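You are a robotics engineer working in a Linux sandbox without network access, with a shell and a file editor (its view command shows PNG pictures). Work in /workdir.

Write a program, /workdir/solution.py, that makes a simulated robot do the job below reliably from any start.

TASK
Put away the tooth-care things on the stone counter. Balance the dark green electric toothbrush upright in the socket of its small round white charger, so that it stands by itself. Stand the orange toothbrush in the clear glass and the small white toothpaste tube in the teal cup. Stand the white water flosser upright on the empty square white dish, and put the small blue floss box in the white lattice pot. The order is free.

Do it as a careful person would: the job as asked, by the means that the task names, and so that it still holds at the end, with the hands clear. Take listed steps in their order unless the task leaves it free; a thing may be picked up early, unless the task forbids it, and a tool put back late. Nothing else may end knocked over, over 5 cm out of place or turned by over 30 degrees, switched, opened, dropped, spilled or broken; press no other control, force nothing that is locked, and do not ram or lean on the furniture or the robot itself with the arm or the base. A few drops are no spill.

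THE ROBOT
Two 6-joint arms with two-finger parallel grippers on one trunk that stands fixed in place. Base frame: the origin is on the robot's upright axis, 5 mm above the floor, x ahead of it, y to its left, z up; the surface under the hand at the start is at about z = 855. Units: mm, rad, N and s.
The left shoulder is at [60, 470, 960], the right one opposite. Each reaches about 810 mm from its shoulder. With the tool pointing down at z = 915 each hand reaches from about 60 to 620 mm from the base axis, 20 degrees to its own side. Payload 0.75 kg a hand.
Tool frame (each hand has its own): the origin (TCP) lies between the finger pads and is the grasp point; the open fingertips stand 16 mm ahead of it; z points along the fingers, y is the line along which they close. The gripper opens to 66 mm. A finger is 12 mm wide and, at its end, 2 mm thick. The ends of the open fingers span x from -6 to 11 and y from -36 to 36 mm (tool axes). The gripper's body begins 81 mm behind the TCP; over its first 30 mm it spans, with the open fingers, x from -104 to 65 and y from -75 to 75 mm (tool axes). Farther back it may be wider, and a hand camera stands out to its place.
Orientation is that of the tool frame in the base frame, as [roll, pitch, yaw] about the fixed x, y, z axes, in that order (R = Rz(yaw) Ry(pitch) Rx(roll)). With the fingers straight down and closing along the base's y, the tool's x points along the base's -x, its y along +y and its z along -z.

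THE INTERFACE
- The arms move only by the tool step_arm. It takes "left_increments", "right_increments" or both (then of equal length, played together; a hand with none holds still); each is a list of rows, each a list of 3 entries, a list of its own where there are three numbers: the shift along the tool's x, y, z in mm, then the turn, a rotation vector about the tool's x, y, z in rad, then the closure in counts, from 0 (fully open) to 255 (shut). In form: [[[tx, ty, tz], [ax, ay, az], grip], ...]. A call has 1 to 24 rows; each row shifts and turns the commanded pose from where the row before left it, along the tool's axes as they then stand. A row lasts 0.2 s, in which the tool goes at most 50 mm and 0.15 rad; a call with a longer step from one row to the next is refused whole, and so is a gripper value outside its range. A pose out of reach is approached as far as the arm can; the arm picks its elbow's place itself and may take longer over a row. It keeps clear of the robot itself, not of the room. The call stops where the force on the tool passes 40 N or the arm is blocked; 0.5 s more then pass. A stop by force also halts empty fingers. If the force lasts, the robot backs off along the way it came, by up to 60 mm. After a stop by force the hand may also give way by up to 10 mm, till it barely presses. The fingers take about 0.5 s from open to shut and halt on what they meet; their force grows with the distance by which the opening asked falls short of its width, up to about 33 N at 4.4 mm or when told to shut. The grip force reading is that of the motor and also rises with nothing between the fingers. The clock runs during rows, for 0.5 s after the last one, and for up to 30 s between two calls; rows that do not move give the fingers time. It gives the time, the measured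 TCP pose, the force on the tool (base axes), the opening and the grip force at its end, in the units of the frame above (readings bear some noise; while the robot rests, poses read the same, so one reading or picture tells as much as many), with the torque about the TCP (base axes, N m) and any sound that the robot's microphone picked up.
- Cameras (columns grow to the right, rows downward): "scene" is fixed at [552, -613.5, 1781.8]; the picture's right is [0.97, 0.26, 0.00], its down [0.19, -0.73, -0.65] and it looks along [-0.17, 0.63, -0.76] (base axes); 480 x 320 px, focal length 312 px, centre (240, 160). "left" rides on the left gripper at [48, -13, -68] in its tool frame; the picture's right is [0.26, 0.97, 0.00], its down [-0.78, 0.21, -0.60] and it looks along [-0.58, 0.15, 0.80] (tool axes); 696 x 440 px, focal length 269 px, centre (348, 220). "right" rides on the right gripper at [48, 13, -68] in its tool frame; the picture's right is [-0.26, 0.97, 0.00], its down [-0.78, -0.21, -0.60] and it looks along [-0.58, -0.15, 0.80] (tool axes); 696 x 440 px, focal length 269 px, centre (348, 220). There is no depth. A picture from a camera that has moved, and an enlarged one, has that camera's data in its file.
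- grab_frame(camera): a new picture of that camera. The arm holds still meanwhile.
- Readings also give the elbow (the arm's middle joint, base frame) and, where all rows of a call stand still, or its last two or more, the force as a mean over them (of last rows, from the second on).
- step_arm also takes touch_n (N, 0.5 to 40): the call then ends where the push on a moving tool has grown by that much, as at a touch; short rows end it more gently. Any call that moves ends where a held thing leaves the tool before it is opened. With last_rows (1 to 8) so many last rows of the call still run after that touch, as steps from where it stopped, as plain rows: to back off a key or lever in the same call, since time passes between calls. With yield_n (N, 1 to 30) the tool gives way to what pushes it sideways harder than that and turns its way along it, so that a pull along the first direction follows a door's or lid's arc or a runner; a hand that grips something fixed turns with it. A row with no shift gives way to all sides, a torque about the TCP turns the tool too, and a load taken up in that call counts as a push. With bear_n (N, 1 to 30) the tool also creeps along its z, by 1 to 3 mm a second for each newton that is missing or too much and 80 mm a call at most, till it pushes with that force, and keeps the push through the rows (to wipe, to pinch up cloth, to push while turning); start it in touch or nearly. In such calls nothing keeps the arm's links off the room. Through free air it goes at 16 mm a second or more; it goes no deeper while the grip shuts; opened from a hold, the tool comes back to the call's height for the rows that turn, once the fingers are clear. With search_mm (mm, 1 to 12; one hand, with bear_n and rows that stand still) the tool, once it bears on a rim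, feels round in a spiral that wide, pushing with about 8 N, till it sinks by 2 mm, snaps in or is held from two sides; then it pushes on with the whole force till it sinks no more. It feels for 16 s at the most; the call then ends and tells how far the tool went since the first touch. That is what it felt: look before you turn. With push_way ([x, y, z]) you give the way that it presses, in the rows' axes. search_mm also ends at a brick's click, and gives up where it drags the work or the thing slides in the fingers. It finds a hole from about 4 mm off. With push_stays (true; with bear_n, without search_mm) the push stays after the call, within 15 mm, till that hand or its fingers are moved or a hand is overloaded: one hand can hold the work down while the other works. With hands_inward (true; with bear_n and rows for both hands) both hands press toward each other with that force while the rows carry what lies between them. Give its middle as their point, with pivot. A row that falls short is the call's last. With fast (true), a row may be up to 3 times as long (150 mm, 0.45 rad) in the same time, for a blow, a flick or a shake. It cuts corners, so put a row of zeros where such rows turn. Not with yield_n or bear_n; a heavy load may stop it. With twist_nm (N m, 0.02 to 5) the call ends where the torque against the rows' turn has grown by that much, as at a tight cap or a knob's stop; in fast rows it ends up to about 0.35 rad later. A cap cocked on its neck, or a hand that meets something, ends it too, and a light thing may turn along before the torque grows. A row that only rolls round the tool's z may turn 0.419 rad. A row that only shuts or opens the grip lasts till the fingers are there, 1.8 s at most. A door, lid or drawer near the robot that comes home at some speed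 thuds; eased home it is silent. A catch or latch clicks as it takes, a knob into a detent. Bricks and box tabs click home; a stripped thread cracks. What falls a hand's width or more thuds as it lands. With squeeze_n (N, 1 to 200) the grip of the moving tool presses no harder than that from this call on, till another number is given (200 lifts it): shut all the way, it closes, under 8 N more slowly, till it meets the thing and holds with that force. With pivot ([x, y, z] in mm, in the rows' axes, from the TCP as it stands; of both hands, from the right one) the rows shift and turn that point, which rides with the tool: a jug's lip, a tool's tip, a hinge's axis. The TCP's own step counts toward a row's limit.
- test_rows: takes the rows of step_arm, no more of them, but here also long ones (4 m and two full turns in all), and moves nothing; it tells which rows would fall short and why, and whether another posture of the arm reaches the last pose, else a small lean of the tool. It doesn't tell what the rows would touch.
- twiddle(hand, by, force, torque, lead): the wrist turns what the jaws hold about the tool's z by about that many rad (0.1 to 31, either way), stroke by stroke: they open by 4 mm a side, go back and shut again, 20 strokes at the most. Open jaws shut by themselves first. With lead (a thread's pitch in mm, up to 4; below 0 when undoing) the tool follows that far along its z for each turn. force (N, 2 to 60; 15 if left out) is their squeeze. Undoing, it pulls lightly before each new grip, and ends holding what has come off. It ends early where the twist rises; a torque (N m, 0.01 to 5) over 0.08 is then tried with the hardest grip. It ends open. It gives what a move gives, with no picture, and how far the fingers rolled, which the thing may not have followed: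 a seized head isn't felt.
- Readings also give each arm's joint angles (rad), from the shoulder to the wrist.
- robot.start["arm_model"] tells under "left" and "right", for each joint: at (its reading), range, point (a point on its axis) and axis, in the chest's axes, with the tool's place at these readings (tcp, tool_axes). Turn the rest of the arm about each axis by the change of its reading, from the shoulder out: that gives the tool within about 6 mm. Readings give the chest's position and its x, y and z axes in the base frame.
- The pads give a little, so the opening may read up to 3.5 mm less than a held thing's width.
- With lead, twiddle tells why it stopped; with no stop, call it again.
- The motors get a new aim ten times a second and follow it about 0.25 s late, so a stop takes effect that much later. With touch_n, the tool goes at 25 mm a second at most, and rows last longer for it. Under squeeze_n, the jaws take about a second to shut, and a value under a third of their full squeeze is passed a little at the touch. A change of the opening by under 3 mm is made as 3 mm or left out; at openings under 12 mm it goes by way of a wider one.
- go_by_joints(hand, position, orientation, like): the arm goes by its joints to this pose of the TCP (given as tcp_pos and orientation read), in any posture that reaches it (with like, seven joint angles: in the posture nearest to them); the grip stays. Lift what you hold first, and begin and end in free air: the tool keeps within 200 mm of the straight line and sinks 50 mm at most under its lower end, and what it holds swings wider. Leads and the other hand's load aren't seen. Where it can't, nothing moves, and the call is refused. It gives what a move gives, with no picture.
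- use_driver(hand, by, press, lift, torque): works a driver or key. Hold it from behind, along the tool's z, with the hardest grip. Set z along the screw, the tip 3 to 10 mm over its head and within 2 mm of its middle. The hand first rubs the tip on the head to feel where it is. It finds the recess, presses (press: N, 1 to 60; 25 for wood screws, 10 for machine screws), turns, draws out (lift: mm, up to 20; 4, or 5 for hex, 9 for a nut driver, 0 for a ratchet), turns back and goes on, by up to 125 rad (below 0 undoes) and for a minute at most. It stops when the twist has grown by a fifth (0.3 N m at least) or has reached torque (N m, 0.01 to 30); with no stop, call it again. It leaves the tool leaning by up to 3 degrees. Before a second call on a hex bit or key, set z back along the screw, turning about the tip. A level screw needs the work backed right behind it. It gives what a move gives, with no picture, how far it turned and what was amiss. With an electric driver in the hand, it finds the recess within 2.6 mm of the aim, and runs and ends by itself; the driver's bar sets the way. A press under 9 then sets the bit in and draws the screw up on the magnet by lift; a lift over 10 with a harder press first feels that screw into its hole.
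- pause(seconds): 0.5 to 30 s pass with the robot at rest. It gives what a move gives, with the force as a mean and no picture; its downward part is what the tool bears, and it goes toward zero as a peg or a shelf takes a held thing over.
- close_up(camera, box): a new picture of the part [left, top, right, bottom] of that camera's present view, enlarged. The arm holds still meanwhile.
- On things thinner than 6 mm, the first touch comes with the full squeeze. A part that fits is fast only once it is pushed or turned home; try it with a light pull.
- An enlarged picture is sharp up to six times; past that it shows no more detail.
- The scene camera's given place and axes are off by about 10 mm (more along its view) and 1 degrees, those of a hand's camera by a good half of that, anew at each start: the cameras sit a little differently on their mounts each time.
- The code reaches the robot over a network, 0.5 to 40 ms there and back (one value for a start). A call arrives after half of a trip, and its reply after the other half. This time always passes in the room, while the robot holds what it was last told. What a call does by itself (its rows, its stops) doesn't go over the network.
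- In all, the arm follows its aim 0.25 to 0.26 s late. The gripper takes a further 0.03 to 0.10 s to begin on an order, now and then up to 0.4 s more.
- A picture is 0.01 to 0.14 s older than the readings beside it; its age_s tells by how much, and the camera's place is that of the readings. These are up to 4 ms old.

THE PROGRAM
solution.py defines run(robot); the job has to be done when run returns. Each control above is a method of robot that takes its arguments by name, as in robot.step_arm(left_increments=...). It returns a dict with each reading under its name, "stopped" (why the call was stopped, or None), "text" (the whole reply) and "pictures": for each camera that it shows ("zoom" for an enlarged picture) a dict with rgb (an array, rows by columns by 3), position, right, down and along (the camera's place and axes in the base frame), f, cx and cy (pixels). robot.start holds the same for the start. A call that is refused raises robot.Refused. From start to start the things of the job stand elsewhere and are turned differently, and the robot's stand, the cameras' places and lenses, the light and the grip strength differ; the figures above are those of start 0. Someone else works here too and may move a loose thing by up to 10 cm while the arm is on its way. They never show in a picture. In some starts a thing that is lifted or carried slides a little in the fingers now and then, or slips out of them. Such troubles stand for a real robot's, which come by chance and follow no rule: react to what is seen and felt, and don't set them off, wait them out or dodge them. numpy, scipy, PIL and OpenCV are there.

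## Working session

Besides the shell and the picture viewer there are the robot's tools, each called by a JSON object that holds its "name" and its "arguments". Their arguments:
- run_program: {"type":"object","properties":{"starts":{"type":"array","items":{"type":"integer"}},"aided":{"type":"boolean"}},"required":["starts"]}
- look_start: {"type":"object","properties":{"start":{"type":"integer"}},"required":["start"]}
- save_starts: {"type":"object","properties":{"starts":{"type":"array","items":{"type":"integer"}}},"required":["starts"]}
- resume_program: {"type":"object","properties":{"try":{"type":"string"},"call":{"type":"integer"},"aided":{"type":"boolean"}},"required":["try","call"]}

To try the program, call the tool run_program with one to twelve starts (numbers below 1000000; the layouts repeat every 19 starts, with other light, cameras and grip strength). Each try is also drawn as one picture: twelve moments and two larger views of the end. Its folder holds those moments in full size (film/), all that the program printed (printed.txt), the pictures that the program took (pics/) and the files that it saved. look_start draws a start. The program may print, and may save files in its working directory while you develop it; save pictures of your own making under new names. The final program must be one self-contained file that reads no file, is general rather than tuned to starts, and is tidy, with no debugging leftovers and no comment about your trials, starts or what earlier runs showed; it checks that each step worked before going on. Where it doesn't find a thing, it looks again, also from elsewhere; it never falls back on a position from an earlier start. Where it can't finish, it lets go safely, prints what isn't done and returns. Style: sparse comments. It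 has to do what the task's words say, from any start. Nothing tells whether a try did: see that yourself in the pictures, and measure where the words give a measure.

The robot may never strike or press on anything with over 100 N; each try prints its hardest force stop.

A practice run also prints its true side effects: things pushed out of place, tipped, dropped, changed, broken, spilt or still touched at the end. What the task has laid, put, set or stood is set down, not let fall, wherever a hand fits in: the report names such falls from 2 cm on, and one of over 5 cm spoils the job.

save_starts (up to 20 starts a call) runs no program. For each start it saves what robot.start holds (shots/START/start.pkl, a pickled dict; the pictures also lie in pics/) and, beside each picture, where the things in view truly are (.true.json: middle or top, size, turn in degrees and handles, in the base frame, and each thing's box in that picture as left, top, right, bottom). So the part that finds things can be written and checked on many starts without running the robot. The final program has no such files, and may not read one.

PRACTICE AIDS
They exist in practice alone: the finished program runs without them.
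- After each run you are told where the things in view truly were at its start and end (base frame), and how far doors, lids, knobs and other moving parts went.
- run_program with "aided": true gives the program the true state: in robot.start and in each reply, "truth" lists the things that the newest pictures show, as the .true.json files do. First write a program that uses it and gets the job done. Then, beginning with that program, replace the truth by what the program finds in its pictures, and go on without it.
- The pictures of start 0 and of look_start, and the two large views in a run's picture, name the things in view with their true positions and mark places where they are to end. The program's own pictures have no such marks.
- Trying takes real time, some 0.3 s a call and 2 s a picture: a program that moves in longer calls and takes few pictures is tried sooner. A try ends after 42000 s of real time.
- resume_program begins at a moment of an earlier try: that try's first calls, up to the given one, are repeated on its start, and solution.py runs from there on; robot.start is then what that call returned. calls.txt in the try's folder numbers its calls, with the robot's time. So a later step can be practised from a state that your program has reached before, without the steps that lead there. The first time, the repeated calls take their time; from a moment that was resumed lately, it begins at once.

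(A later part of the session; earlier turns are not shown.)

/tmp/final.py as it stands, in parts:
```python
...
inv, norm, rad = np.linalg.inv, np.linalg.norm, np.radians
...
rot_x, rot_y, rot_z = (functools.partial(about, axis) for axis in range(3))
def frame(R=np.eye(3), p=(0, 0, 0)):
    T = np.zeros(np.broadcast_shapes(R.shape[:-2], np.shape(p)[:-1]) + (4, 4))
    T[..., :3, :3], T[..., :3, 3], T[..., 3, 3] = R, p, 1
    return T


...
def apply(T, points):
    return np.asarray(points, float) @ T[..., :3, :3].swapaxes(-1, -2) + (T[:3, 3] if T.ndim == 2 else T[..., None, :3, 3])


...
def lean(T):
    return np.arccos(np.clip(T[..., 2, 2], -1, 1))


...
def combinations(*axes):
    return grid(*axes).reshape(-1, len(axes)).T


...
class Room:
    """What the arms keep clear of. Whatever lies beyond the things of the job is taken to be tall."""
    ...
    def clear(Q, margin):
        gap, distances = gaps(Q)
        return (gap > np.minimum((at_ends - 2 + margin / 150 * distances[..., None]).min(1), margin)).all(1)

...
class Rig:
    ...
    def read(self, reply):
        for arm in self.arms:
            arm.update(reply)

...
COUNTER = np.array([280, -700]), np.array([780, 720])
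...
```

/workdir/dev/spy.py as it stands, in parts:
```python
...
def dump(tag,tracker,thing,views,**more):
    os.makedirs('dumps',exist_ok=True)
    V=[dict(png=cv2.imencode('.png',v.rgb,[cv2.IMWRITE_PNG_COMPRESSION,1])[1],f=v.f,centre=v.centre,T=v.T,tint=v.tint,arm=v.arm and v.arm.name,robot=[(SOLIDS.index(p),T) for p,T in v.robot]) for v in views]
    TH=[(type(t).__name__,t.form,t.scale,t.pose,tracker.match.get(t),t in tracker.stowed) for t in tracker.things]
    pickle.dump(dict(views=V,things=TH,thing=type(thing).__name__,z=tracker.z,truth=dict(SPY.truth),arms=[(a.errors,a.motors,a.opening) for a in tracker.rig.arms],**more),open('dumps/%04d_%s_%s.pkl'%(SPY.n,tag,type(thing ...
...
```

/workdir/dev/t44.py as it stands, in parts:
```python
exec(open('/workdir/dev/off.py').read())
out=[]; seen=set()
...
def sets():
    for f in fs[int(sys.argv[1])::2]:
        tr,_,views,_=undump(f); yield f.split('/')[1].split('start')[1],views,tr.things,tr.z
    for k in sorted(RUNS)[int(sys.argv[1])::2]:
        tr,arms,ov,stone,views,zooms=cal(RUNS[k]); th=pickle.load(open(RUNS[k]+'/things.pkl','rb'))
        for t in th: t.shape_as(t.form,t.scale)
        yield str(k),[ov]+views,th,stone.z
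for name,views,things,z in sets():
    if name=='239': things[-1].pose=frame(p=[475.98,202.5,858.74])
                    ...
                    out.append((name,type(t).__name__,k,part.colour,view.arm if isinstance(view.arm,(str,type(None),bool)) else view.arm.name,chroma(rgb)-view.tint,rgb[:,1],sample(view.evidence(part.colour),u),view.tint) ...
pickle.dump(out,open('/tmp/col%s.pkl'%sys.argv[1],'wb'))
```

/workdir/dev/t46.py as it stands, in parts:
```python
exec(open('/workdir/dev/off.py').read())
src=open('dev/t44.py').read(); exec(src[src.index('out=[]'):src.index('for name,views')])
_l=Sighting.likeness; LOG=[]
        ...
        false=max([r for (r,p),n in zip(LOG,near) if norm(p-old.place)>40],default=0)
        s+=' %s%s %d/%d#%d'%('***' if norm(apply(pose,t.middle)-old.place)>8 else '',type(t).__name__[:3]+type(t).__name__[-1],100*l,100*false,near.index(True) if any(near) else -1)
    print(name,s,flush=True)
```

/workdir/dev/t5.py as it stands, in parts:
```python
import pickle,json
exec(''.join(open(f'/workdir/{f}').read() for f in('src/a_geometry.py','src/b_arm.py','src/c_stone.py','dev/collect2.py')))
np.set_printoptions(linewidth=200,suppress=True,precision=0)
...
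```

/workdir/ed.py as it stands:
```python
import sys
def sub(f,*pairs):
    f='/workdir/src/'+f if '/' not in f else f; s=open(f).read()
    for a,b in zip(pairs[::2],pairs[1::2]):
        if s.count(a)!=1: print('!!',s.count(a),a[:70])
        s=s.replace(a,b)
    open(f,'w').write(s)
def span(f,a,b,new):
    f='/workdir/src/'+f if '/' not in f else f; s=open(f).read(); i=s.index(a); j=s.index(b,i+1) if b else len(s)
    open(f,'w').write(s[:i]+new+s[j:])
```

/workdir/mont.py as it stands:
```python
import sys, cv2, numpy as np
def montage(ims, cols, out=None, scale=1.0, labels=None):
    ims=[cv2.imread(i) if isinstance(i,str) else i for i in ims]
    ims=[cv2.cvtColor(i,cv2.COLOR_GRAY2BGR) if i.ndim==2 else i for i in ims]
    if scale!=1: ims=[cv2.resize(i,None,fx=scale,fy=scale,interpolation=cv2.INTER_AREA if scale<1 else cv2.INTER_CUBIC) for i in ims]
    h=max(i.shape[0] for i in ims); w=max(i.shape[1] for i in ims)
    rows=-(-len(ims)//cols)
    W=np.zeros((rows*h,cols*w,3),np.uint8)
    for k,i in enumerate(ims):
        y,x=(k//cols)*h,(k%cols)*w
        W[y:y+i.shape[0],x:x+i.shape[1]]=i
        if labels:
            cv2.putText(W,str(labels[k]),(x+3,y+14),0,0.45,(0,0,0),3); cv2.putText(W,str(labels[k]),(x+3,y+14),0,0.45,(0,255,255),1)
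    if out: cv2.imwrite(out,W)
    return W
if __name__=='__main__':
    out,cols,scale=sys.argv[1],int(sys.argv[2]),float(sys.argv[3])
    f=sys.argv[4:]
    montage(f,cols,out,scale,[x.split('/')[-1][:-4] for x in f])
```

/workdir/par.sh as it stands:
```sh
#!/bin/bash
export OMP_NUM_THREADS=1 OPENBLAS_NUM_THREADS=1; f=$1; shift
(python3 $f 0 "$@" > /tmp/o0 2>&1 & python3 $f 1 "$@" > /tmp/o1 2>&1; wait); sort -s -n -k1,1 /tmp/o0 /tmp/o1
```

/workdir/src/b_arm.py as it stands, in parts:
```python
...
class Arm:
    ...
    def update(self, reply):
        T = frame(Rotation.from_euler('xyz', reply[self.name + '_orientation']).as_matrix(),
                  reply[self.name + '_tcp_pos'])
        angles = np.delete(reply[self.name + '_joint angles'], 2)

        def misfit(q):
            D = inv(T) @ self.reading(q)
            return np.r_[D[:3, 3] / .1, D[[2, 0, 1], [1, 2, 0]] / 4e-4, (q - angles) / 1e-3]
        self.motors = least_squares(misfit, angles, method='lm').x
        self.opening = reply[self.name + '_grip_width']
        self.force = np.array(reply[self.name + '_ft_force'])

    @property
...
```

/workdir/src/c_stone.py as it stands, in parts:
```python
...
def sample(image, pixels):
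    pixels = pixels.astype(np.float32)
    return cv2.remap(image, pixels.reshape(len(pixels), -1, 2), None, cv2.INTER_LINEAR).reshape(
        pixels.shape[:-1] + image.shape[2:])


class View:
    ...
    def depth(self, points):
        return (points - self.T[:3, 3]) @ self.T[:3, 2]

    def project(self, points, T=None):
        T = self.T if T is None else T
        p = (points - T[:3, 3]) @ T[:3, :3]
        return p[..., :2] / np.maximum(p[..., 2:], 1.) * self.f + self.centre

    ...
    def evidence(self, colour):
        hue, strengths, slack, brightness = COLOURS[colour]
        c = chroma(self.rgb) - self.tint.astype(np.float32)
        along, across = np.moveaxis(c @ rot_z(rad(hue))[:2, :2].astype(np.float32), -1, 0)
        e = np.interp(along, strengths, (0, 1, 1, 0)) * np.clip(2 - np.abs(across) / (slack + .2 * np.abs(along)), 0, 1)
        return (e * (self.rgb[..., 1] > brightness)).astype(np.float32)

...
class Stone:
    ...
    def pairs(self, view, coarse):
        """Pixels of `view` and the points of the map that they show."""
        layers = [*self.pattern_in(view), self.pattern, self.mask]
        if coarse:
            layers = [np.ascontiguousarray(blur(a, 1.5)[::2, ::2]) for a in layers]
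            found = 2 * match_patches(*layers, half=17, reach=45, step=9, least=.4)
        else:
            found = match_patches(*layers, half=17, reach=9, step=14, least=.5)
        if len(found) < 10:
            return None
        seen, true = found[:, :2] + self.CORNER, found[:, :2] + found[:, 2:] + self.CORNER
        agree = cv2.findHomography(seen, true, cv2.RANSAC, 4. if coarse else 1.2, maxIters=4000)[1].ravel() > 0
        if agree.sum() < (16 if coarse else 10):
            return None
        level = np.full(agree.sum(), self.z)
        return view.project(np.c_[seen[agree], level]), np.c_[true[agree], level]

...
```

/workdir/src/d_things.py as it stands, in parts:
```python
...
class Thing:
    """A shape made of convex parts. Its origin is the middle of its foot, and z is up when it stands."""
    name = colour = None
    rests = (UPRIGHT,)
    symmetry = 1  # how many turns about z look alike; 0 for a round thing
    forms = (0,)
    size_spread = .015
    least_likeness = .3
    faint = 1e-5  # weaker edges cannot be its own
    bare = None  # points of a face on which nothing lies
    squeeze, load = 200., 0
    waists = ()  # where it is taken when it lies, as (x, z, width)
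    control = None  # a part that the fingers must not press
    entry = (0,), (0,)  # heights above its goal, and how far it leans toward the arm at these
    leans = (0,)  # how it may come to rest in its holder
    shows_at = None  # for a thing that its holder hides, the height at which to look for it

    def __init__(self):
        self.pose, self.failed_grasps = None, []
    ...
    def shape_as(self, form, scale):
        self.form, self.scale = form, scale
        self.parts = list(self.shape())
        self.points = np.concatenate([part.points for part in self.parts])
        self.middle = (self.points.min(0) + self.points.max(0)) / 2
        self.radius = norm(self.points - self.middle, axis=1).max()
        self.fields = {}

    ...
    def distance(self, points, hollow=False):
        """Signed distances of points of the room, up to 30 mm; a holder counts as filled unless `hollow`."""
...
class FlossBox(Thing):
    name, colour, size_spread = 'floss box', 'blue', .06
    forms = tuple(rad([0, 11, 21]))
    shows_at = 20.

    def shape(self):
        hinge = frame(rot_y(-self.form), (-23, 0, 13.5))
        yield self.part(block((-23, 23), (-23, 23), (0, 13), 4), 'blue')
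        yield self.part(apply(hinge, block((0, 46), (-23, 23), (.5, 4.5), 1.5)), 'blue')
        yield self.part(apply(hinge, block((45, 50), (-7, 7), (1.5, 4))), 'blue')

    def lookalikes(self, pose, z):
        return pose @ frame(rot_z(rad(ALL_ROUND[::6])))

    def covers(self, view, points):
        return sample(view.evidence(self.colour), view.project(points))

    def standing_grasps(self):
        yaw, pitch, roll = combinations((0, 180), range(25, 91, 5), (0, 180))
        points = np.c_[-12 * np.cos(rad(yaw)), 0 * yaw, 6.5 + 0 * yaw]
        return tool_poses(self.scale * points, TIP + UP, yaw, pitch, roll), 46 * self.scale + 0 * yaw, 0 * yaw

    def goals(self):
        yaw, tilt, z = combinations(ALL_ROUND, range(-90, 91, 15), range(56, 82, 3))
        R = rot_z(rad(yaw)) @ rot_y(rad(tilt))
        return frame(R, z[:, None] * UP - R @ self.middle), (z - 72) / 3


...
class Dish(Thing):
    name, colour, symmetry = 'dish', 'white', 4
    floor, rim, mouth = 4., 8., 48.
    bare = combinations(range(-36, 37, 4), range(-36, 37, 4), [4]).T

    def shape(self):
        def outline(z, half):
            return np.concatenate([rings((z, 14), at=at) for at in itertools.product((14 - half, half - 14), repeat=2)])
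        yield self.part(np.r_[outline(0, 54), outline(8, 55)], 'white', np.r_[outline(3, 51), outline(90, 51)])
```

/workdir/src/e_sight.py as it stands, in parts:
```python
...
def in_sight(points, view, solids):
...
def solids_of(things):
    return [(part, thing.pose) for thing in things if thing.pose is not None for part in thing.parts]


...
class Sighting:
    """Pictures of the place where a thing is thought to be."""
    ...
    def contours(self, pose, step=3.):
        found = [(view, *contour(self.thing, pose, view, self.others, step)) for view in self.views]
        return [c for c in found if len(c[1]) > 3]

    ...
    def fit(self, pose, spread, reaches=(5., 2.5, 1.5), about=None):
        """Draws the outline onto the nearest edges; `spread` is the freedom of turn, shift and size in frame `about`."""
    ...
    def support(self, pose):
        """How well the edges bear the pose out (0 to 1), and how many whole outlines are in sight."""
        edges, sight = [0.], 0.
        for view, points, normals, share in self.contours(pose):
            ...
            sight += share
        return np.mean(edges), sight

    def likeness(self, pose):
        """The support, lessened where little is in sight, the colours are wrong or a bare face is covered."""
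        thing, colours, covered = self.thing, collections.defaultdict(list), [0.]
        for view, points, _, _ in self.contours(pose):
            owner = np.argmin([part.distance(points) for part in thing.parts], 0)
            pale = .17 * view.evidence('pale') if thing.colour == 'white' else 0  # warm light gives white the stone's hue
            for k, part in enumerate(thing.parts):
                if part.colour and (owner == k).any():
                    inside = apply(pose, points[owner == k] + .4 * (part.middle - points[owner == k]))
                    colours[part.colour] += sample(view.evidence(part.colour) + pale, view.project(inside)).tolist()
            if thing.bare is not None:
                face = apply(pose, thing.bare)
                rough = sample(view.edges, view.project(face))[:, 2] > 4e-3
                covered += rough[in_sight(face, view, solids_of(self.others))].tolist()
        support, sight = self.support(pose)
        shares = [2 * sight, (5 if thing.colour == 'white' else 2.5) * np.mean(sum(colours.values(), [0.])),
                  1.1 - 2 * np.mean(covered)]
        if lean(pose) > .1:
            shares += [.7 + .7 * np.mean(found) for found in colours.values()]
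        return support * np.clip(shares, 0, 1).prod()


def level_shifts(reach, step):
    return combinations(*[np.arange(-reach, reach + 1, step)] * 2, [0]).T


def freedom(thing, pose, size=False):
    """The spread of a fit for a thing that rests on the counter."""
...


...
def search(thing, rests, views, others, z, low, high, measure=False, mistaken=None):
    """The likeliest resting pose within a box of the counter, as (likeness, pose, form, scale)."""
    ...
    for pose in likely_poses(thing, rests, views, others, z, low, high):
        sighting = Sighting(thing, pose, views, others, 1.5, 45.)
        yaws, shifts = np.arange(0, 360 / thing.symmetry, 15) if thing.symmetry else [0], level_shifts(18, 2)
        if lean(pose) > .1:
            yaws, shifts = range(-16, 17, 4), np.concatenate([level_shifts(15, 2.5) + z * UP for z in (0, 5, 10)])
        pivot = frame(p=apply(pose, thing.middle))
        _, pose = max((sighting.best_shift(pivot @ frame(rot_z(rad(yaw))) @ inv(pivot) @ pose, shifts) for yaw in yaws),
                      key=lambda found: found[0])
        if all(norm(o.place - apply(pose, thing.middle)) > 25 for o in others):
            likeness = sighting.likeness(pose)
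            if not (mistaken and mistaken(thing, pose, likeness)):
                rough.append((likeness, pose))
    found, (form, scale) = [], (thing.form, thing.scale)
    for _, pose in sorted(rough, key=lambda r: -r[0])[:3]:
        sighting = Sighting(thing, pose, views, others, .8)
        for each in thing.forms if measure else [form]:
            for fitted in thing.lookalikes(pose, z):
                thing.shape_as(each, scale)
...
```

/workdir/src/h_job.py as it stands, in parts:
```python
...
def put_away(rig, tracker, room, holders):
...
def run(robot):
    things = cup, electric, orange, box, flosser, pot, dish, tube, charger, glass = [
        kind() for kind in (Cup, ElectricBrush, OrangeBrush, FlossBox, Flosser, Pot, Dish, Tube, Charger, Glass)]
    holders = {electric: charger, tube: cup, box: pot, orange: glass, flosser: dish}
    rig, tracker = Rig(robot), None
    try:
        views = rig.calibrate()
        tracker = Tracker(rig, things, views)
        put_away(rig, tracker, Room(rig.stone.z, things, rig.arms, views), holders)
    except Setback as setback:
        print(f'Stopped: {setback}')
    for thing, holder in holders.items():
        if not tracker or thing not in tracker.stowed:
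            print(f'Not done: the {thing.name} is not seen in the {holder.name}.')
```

View /workdir/v/a.png

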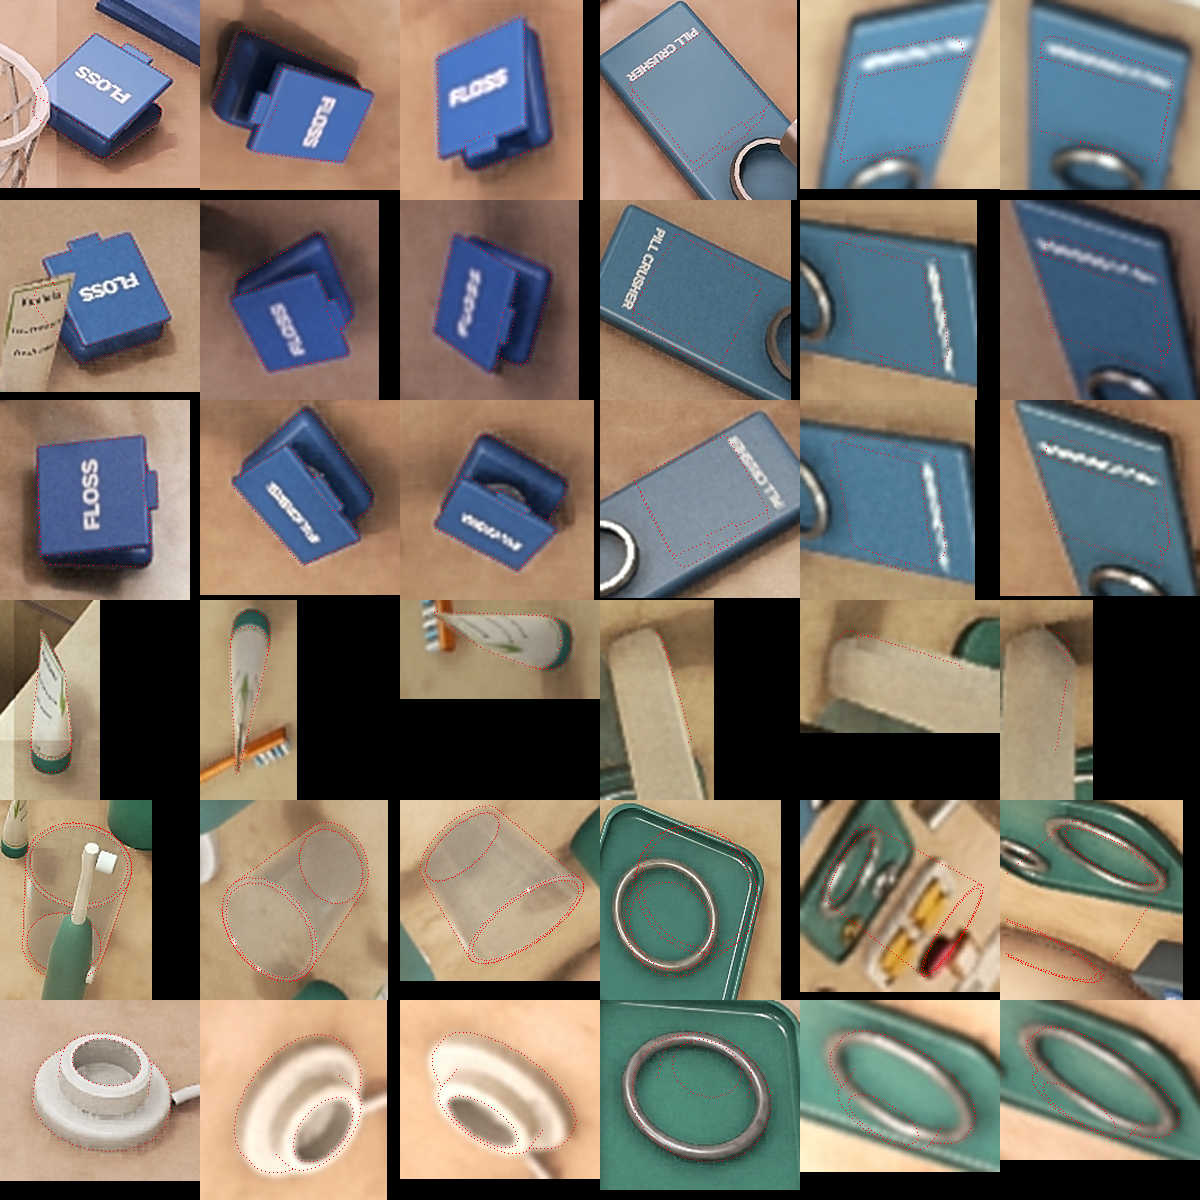

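```bash
cd /workdir && kill -- -$(cat /tmp/bash_jobs.1000/154303cdb533/pid) 2>/dev/null; cat > dev/t48.py <<'E'
exec(open('/workdir/dev/off.py').read())
src=open('dev/t44.py').read(); exec(src[src.index('out=[]'):src.index('for name,views')])
for name,views,things,z in sets():
    if name=='239': things[-1].pose=frame(p=[475.98,202.5,858.74])
    s=''
    for t in things:
        S=Sighting(t,t.pose,views,things,.8); a=[]; b=[]
        for view,points,normals,_ in S.contours(t.pose):
            owner=np.argmin([p.distance(points) for p in t.parts],0)
            for k,part in enumerate(t.parts):
                if part.colour and (owner==k).any():
                    a+=sample(view.evidence('pale'),view.project(apply(t.pose,points[owner==k]+.4*(part.middle-points[owner==k])))).tolist()
            P=apply(t.pose,points)
            b+=sample(view.evidence(t.colour),view.project(P)+normals*4*view.f/view.depth(P).mean()).tolist()
        out.append((type(t).__name__,np.mean(a),np.mean(b),int(name)))
    t=next(t for t in things if isinstance(t,FlossBox)); S=Sighting(t,t.pose,views,things,.8); sc=t.scale; r=[]
    for form in range(0,34,3):
        t.shape_as(rad(form),1.); pose=t.pose
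        for reaches in (5.,3.),(2.,1.5):
            pose,g=S.fit(pose,freedom(t,pose,True),reaches); t.shape_as(rad(form),t.scale*g)
        r.append((S.support(pose)[0],form,t.scale))
    print(name,'%.2f %d %.2f'%max(r),'|',' '.join('%d'%(100*x[0]) for x in r))
pickle.dump(out,open('/tmp/col%s.pkl'%sys.argv[1],'wb'))
E
time ./par.sh dev/t48.py | sort -n -k3,3 | awk 'NR%2==0 || NR>60'; python3 - <<'E'
import pickle,numpy as np,collections
np.set_printoptions(linewidth=200,suppress=True,precision=2)
D=pickle.load(open('/tmp/col0.pkl','rb'))+pickle.load(open('/tmp/col1.pkl','rb'))
G=collections.defaultdict(list)
for n,*r in D: G[n].append(r)
for n,r in G.items():
    r=np.array(r); print(n,'pale',np.percentile(r[:,0],[0,5,50,100]),'outside',np.percentile(r[:,1],[0,50,95,100]))
E
```

```text
1004 0.83 0 1.04 | 83 82 78 72 66 65 60 57 58 58 55 52
190 0.77 0 0.94 | 77 75 69 64 58 54 52 50 48 47 46 45
192 0.83 0 0.96 | 83 81 78 74 69 62 57 54 52 51 51 51
197 0.79 0 0.90 | 78 77 74 71 68 65 63 62 60 59 58 57
199 0.84 0 0.93 | 83 83 79 74 70 67 65 63 62 61 61 59
201 0.86 0 0.98 | 85 84 81 77 69 63 59 57 56 55 53 52
203 0.84 0 0.89 | 84 83 80 76 72 67 65 62 59 59 57 54
21 0.84 0 0.96 | 84 82 78 72 66 60 56 55 53 51 50 49
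229 0.83 0 1.03 | 83 83 80 73 66 60 57 55 54 54 53 51
230 0.78 0 0.96 | 78 76 73 70 64 59 55 51 46 44 42 42
235 0.78 0 0.90 | 78 77 73 71 67 64 61 59 58 58 57 55
237 0.85 0 0.94 | 84 84 79 74 70 65 63 60 58 58 58 56
240 0.82 0 1.01 | 81 80 75 70 66 63 63 62 63 61 58 54
244 0.85 0 1.03 | 84 83 78 74 69 65 62 59 59 59 58 55
27 0.85 0 0.93 | 84 83 79 75 68 64 61 58 57 56 55 54
30 0.83 0 0.98 | 83 81 78 74 67 60 57 54 54 52 51 50
35 0.86 0 1.03 | 86 85 81 76 72 69 68 66 64 63 57 56
47 0.83 0 0.94 | 83 82 79 73 69 67 65 63 61 60 60 59
58 0.85 0 1.01 | 84 82 81 76 70 64 60 58 56 55 54 54
69 0.84 0 1.02 | 83 83 78 72 67 63 61 61 62 61 58 54
32 0.86 3 0.89 | 86 86 83 80 74 70 66 65 63 63 62 60
233 0.76 9 0.96 | 65 67 72 75 74 71 67 60 54 52 51 49
200 0.83 12 1.04 | 73 75 78 81 82 81 78 74 72 70 68 66
24 0.81 12 0.97 | 70 74 77 81 81 79 73 68 64 59 57 55
43 0.79 12 0.96 | 67 70 75 78 79 76 71 65 60 57 56 54
196 0.86 15 0.97 | 76 74 75 78 83 85 84 81 79 75 71 68
215 0.86 15 0.97 | 77 76 75 75 82 85 84 81 77 72 70 67
25 0.87 15 0.98 | 80 80 79 80 85 86 86 83 80 76 73 69
1003 0.83 18 1.03 | 69 70 71 74 77 81 83 81 82 80 77 73
231 0.86 18 0.96 | 70 71 72 74 78 83 85 84 79 74 68 64
242 0.80 18 0.94 | 63 65 69 74 78 79 79 79 77 74 71 68
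33 0.80 18 0.95 | 62 65 69 74 77 79 80 78 77 74 70 67
193 0.75 21 0.95 | 60 61 64 65 69 72 75 75 69 64 61 58
205 0.81 21 1.00 | 62 63 64 69 73 77 80 81 80 78 75 72
207 0.82 21 0.96 | 67 69 71 74 78 80 82 82 81 81 78 74
36 0.83 21 0.97 | 70 72 73 76 79 81 82 83 83 81 78 74
208 0.76 24 1.01 | 59 59 58 58 61 66 71 74 76 72 68 61
243 0.81 24 1.00 | 64 64 66 67 71 75 77 79 80 79 75 71
245 0.79 24 0.96 | 64 67 69 70 72 75 78 78 78 78 75 72
246 0.76 24 1.01 | 61 62 61 61 63 65 71 74 76 72 67 60
34 0.73 24 1.01 | 62 65 65 66 68 70 72 73 73 71 66 61
37 0.79 24 1.01 | 60 61 60 59 61 65 71 77 78 74 68 62
75 0.75 24 1.01 | 61 62 61 62 63 66 70 73 74 72 67 61
Cup pale [0.   0.   0.02 0.12] outside [0.21 0.24 0.26 0.27]
ElectricBrush pale [0.33 0.35 0.49 0.82] outside [0.   0.03 0.08 0.09]
OrangeBrush pale [0.09 0.1  0.13 0.19] outside [0.03 0.05 0.08 0.2 ]
FlossBox pale [0.03 0.04 0.06 0.18] outside [0.07 0.18 0.26 0.33]
Flosser pale [0.79 0.84 0.93 0.98] outside [0.1  0.23 0.42 0.5 ]
Pot pale [0.65 0.77 0.94 1.  ] outside [0.21 0.34 0.39 0.51]
Dish pale [0.97 0.98 1.   1.  ] outside [0.   0.01 0.06 0.1 ]
Tube pale [0.7  0.8  0.87 0.94] outside [0.   0.06 0.19 0.26]
Charger pale [0.86 0.89 0.97 1.  ] outside [0.21 0.31 0.43 0.51]
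Glass pale [0.91 0.95 0.99 1.  ] outside [0.05 0.18 0.28 0.4 ]
real	0m52.310s
user	1m41.104s
sys	0m1.611s
```

```bash
cd /workdir && cat > /tmp/e.py <<'E'
from ed import *
span('src/e_sight.py',"    def likeness(self, pose):","def level_shifts",'''    def likeness(self, pose):
        """The support, lessened where little is in sight, the colours are wrong or a bare face is covered."""
        thing, colours, wrong, covered = self.thing, collections.defaultdict(list), [0.], [0.]
        white = thing.colour == 'white'
        for view, points, normals, _ in self.contours(pose):
            owners = [thing.parts[k] for k in np.argmin([part.distance(points) for part in thing.parts], 0)]
            edge = apply(pose, points)
            inside = view.project(.6 * edge + .4 * apply(pose, [part.middle for part in owners]))
            outside = view.project(edge) + normals * 4 * view.f / view.depth(edge).mean()
            pale = white * sample(view.evidence('pale'), inside)  # warm light can give white the stone's hue
            wrong += (1 - pale if white else sample(view.evidence(thing.colour), outside)).tolist()
            for colour in {part.colour for part in owners} - {None}:
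                seen = sample(view.evidence(colour), inside) + .17 * pale
                colours[colour] += seen[[part.colour == colour for part in owners]].tolist()
            if thing.bare is not None:
                face = apply(pose, thing.bare)
                rough = sample(view.edges, view.project(face))[:, 2] > 4e-3
                covered += rough[in_sight(face, view, solids_of(self.others))].tolist()
        support, sight = self.support(pose)
        shares = [2 * sight, (5 if white else 2.5) * np.mean(sum(colours.values(), [0.])),
                  1.6 - 1.8 * np.mean(wrong), 1.1 - 2 * np.mean(covered)]
        if lean(pose) > .1:
            shares += [.7 + .7 * np.mean(found) for found in colours.values()]
        return support * np.clip(shares, 0, 1).prod()


''')
sub('src/e_sight.py',"""        if all(norm(o.place - apply(pose, thing.middle)) > 25 for o in others):
""","""        middle = apply(pose, [thing.middle])
        if all(norm(o.place - middle) > 25 and o.distance(middle) > 3 for o in others):
""")
sub('src/d_things.py',"rad([0, 11, 21])","rad([0, 10, 17, 23])")
sub('src/c_stone.py',"""        agree = cv2.findHomography(seen, true, cv2.RANSAC, 4. if coarse else 1.2, maxIters=4000)[1].ravel() > 0
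""","""        agree = np.ravel(cv2.findHomography(seen, true, cv2.RANSAC, 4. if coarse else 1.2, maxIters=4000)[1]).astype(bool)
""")
sub('src/b_arm.py',"        self.force = np.array(reply[self.name + '_ft_force'])\n","")
sub('src/h_job.py',"""        put_away(rig, tracker, Room(rig.stone.z, things, rig.arms, views), holders)
""","""        if tracker.match:
            put_away(rig, tracker, Room(rig.stone.z, things, rig.arms, views), holders)
""")
sub('dev/t46.py',"norm(apply(pose,t.middle)-old.place)>8","norm(apply(pose,old.middle)-old.place)>8")
E
PYTHONPATH=. python3 /tmp/e.py; grep -n "\.force" src/* dev/spy.py; python3 -c "import numpy as np; print(np.ravel(None).astype(bool))"; time ./par.sh dev/t46.py all 193 208 246 198 202 239 75 66 1002 190 234 1001
```

```text
[False]
66  Cupp 90/8#0 Eleh 83/-4#0 Orah 73/40#0 Flox 82/47#0 Flor 65/35#0 Pott 84/31#0 Dish 95/25#0 Tube 69/12#0 Char 78/30#0 Glas 54/24#0
75  Cupp 88/16#0 Eleh 80/-3#0 Orah 78/41#0 Flox 68/50#0 Flor 70/36#0 Pott 73/17#0 Dish 94/20#0 Tube 73/12#0 Char 76/15#0 Glas 40/18#0
190  Cupp 85/23#0 Eleh 81/9#0 Orah 76/35#0 Flox 76/50#0 Flor 70/7#0 Pott 74/17#0 Dish 93/27#0 Tube 66/5#0 Char 79/13#0 Glas 53/25#0
193  Cupp 86/8#0 Eleh 77/6#0 Orah 78/53#0 Flox 66/57#0 Flor 64/18#0 Pott 84/25#0 Dish 94/11#0 Tube 67/5#0 Char 77/27#0 Glas 55/21#0
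198  Cupp 91/11#0 Eleh 79/1#0 Orah 75/39#0 Flox 82/44#0 Flor 63/35#0 Pott 81/24#0 Dish 92/19#0 Tube 74/7#0 Char 75/20#0 Glas 52/16#0
202  Cupp 81/27#0 Eleh 84/17#0 Orah 80/43#0 Flox 83/51#0 Flor 66/29#0 Pott 88/34#0 Dish 95/18#0 Tube 79/20#0 Char 75/37#0 Glas 52/23#0
208  Cupp 89/3#0 Eleh 81/16#0 Orah 77/41#0 Flox 67/43#0 Flor 70/7#0 Pott 81/18#0 Dish 94/17#0 Tube 72/22#0 Char 79/18#0 Glas 46/17#0
234  Cupp 88/8#0 Eleh 78/-2#0 Orah 76/36#0 Flox 83/41#0 Flor 72/40#0 Pott 81/15#0 Dish 94/18#0 Tube 67/4#1 Char 76/21#0 Glas 59/18#0
239  Cupp 82/20#0 Eleh 79/5#0 Orah 76/39#0 Flox 84/60#0 Flor 67/9#0 Pott 73/14#0 Dish 94/23#0 Tube 69/21#0 Char 79/31#0 Glas 52/19#0
246  Cupp 92/10#0 Eleh 80/13#0 Orah 77/38#0 Flox 69/37#0 Flor 65/35#0 Pott 78/16#0 Dish 93/17#0 Tube 79/16#0 Char 76/11#0 Glas 44/13#0
1001  Cupp 88/11#0 Eleh 82/7#0 Orah 78/46#0 Flox 77/35#0 Flor 70/23#0 Pott 86/18#0 Dish 93/14#0 Tube 77/6#0 Char 78/23#0 Glas 51/19#0
1002  Cupp 85/10#0 Eleh 85/3#0 Orah 74/35#0 Flox 82/52#0 Flor 73/11#0 Pott 76/20#0 Dish 94/50#0 Tube 73/2#4 Char 71/32#0 Glas 55/15#0
real	4m51.670s
user	9m29.942s
sys	0m4.166s
```

```bash
cd /workdir && cat > dev/t49.py <<'E'
exec(open('/workdir/dev/off.py').read())
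src=open('dev/t44.py').read(); exec(src[src.index('out=[]'):src.index('for name,views')])
_l=Sighting.likeness; LOG=[]
def lk(s,pose):
    r=_l(s,pose); LOG.append((r,apply(pose,s.thing.middle),pose,s.thing.form,s.thing.scale)); return r
Sighting.likeness=lk
for name,views,things,z in sets():
    if name not in sys.argv[2:]: continue
    k=3; old=things[k]; t=FlossBox(); LOG.clear()
    search(t,t.rests[:1],views,things[:k],z,*COUNTER,measure=True); s=name
    for sel in [x for x in LOG if norm(x[1]-old.place)<20],[x for x in LOG if norm(x[1]-old.place)>40]:
        r,p,pose,form,scale=max(sel,key=lambda x:x[0]); t.shape_as(form,scale); s+=' | %.2f f%d s%.2f sup'%(r,np.degrees(form),scale)
        for t.faint in 3e-3,1e-3,3e-4,1e-5:
            S=Sighting(t,pose,views,things[:k],.8); s+=' %d'%(100*S.support(pose)[0])
        P=apply(pose,scale*apply(frame(rot_y(-form),(-23,0,13.5)),combinations(range(20,27,2),range(-14,15,2),[4.5]).T))
        s+=' label %.2f out'%np.mean([(sample(v.edges,v.project(P))[:,2]>4e-3).mean() for v in S.views])
        for d in 4,10,16:
            s+=' %d'%(100*np.concatenate([sample(v.evidence('blue'),v.project(apply(pose,p))+n*d*v.f/v.depth(apply(pose,p)).mean()) for v,p,n,_ in S.contours(pose)]).mean())
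    print(s,flush=True)
E
time ./par.sh dev/t49.py 193 208 246 198 202 239 75 66 1002 190 234 1001 228 235 206 43 243 47
```

```text
43 | 0.80 f10 s0.97 sup 74 77 78 79 label 0.89 out 24 11 5 | 0.54 f0 s1.10 sup 51 57 61 63 label 0.06 out 41 37 33
47 | 0.83 f0 s0.94 sup 76 80 82 83 label 0.88 out 14 3 1 | 0.53 f0 s1.09 sup 48 54 57 59 label 0.03 out 39 37 35
66 | 0.84 f0 s0.94 sup 77 81 82 83 label 0.89 out 16 3 1 | 0.47 f0 s1.00 sup 43 49 53 56 label 0.00 out 45 36 28
75 | 0.68 f23 s1.01 sup 64 67 68 69 label 0.84 out 19 16 9 | 0.51 f0 s1.00 sup 41 47 51 54 label 0.12 out 40 31 22
190 | 0.77 f0 s0.94 sup 71 75 76 77 label 0.65 out 16 2 0 | 0.50 f0 s1.05 sup 45 51 54 56 label 0.08 out 40 31 22
193 | 0.68 f17 s0.96 sup 70 72 74 74 label 0.83 out 23 12 8 | 0.57 f0 s1.09 sup 49 56 59 61 label 0.09 out 37 30 29
198 | 0.85 f0 s0.92 sup 79 82 84 84 label 0.85 out 16 2 1 | 0.45 f10 s1.04 sup 41 45 47 49 label 0.06 out 38 42 29
202 | 0.84 f0 s1.02 sup 80 83 84 85 label 0.82 out 17 5 3 | 0.51 f0 s1.10 sup 42 48 51 52 label 0.31 out 32 33 24
206 | 0.78 f0 s1.02 sup 72 75 77 77 label 0.76 out 15 4 2 | 0.60 f0 s1.02 sup 49 55 59 61 label 0.01 out 29 24 20
208 | 0.68 f23 s1.01 sup 64 66 67 67 label 0.88 out 22 19 11 | 0.43 f0 s1.09 sup 48 54 57 59 label 0.03 out 45 42 34
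228 | 0.77 f0 s0.95 sup 71 74 76 76 label 0.63 out 14 1 0 | 0.45 f0 s1.00 sup 42 48 52 54 label 0.06 out 48 36 30
234 | 0.84 f17 s0.97 sup 77 81 82 83 label 0.88 out 21 15 14 | 0.41 f10 s1.05 sup 47 51 54 55 label 0.03 out 46 48 37
235 | 0.78 f0 s0.90 sup 73 76 77 78 label 0.90 out 15 2 2 | 0.46 f23 s1.02 sup 49 51 52 53 label 0.10 out 42 25 22
239 | 0.84 f0 s0.97 sup 77 81 83 84 label 0.86 out 15 0 0 | 0.60 f0 s1.09 sup 46 53 58 60 label 0.07 out 30 25 21
243 | 0.81 f23 s1.01 sup 75 79 80 81 label 0.74 out 25 14 9 | 0.57 f0 s1.11 sup 45 51 55 57 label 0.04 out 33 29 23
246 | 0.69 f23 s1.01 sup 65 67 68 69 label 0.89 out 22 18 12 | 0.38 f0 s1.03 sup 39 44 47 49 label 0.06 out 51 43 26
1001 | 0.82 f0 s0.89 sup 74 77 78 79 label 0.86 out 18 2 1 | 0.36 f10 s1.02 sup 40 45 47 48 label 0.07 out 47 49 37
1002 | 0.84 f17 s0.95 sup 79 82 83 83 label 0.84 out 17 4 1 | 0.52 f0 s1.00 sup 40 46 50 52 label 0.04 out 26 20 15
real	1m7.402s
user	2m0.271s
sys	0m1.677s
```

```bash
cd /workdir && cat > /tmp/e.py <<'E'
from ed import *
sub('src/d_things.py',"    bare = None  # points of a face on which nothing lies\n",
"    face, face_merit = None, (1, 1)  # points of a telling face, and how like itself it is if plain and if patterned\n",
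"    bare = combinations(range(-36, 37, 4), range(-36, 37, 4), [4]).T\n",
"    face, face_merit = combinations(range(-36, 37, 4), range(-36, 37, 4), [4]).T, (1.1, -.9)\n",
"    shows_at = 20.\n","    shows_at, face_merit = 20., (.65, 1.35)\n",
"""        hinge = frame(rot_y(-self.form), (-23, 0, 13.5))
""","""        hinge = frame(rot_y(-self.form), (-23, 0, 13.5))
        self.face = self.scale * apply(hinge, combinations(range(20, 27, 2), range(-14, 15, 2), [4.5]).T)
""")
sub('src/e_sight.py',"lessened where little is in sight, the colours are wrong or a bare face is covered.","lessened where little is in sight, or the colours or the telling face are wrong.",
"thing, colours, wrong, covered =","thing, colours, wrong, patterned =",
"""            if thing.bare is not None:
                face = apply(pose, thing.bare)
""","""            if thing.face is not None:
                face = apply(pose, thing.face)
""","covered += rough","patterned += rough","1.1 - 2 * np.mean(covered)]","np.interp(np.mean(patterned), (0, 1), thing.face_merit)]")
E
PYTHONPATH=. python3 /tmp/e.py; cat dev/t34.py dev/t41.py; time ./par.sh dev/t46.py FlossBox,Glass
```

```text
exec(open('/workdir/dev/off.py').read())
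tr,t,views,truth=undump(glob.glob('runs/'+sys.argv[1])[0],True)
others=[o for o in tr.things if o is not t and o.pose is not None]
def note(tag,t,pose,views,*a): global P; P=pose; print(apply(pose,t.middle),a)
t0=time.time(); print(tr.find(t,views),time.time()-t0)
for p in likely_poses(t,t.rests,views,others,tr.z,*COUNTER): print(apply(p,t.middle),np.degrees([lean(p),bearing(p[:3,2]),bearing(p[:3,0])]))
exec(open('/workdir/dev/off.py').read())
ims=[]
for f in sys.argv[1:]:
    tr,t,views,truth=undump(glob.glob('runs/'+f)[0],True)
    def note(tag,t,pose,views,*a): global P; P=pose; print(apply(pose,t.middle),truth[NAMES[type(t)]]['centre'],np.array(a))
    t0=time.time(); print(tr.find(t,views),time.time()-t0)
    others=[o for o in tr.things if o is not t and o.pose is not None]
    ims+=overlay(t,P,views,others,330,4)
    room=Room(tr.z,tr.first.things,tr.rig.arms,tr.first_views); room.things=tr.things; t.pose=P
    h=next(o for o in tr.things if type(o) is dict(PAIRS)[type(t)])
    p=direct_plan(room,t,h); print('picks',[len(picks(room,a,t)) for a in room.arms],p and p.cost, P[2,:3])
show(ims,4)
19  Flox 81/33#0 Glas 63/19#0
20  Flox 87/33#0 Glas 47/24#0
21  Flox 83/29#0 Glas 37/18#0
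22  Flox 77/29#0 Glas 47/16#0
23  Flox 83/39#0 Glas 52/15#0
24  Flox 80/26#0 Glas 50/18#0
25  Flox 86/32#0 Glas 40/20#0
26  Flox 74/36#0 Glas 55/17#0
27  Flox 83/24#0 Glas 35/19#0
28  Flox 81/38#0 Glas 52/24#0
29  Flox 83/36#0 Glas 50/22#0
30  Flox 82/34#0 Glas 53/16#0
31  Flox 85/39#0 Glas 51/17#0
32  Flox 82/39#0 Glas 51/22#0
33  Flox 77/28#0 Glas 45/16#0
34  Flox 73/37#0 Glas 47/14#0
35  Flox 73/38#0 Glas 47/15#0
36  Flox 85/39#0 Glas 47/15#0
37  Flox 69/37#0 Glas 42/17#0
39  Flox 87/28#0 Glas 54/24#0
43  Flox 79/37#0 Glas 57/19#0
47  Flox 81/35#0 Glas 47/24#0
48  Flox 76/31#0 Glas 58/19#0
50  Flox 84/41#0 Glas 48/22#0
58  Flox 84/40#0 Glas 53/17#0
62  Flox 77/38#0 Glas 48/21#0
66  Flox 82/39#0 Glas 54/24#0
69  Flox 83/33#0 Glas 51/23#0
70  Flox 75/33#0 Glas 53/20#0
75  Flox 68/39#0 Glas 40/18#0
190  Flox 76/35#0 Glas 53/25#0
191  Flox 85/35#0 Glas 50/18#0
192  Flox 83/36#0 Glas 56/20#0
193  Flox 66/34#0 Glas 55/21#0
194  Flox 82/42#0 Glas 54/21#0
195  Flox 78/36#0 Glas 54/22#0
196  Flox 84/29#0 Glas 57/25#0
197  Flox 75/38#0 Glas 45/28#0
198  Flox 82/31#0 Glas 52/16#0
199  Flox 82/47#0 Glas 53/24#0
200  Flox 76/34#0 Glas 43/25#1
201  Flox 85/42#0 Glas 56/13#0
202  Flox 83/44#0 Glas 52/23#0
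203  Flox 79/32#0 Glas 51/18#0
204  Flox 80/37#0 Glas 55/15#0
205  Flox 80/42#0 Glas 56/20#0
206  Flox 77/46#0 Glas 47/24#0
207  Flox 81/41#0 Glas 44/20#0
208  Flox 67/34#0 Glas 46/17#0
215  Flox 85/42#0 Glas 52/15#0
228  Flox 76/32#0 Glas 53/18#0
229  Flox 83/25#0 Glas 50/28#0
230  Flox 72/38#0 Glas 42/23#0
231  Flox 84/36#0 Glas 44/16#0
232  Flox 81/27#0 Glas 49/28#0
233  Flox 77/39#0 Glas 49/20#0
234  Flox 83/30#0 Glas 59/18#0
235  Flox 74/30#0 Glas 61/17#0
236  Flox 83/37#0 Glas 50/14#0
237  Flox 83/30#0 Glas 56/24#0
238  Flox 76/38#0 Glas 58/19#0
239  Flox 84/42#0 Glas 52/19#0
240  Flox 81/33#0 Glas 54/24#0
241  Flox 73/25#0 Glas 54/19#0
242  Flox 78/32#0 Glas 49/15#0
243  Flox 81/42#0 Glas 50/16#0
244  Flox 80/35#0 Glas 59/26#0
245  Flox 81/30#0 Glas 45/21#0
246  Flox 69/30#0 Glas 44/13#0
1001  Flox 77/27#0 Glas 51/19#0
1002  Flox 82/38#0 Glas 55/15#0
1003  Flox 82/39#0 Glas 44/14#0
1004  Flox 79/35#0 Glas 50/14#0
real	7m43.562s
user	15m6.180s
sys	0m3.512s
```

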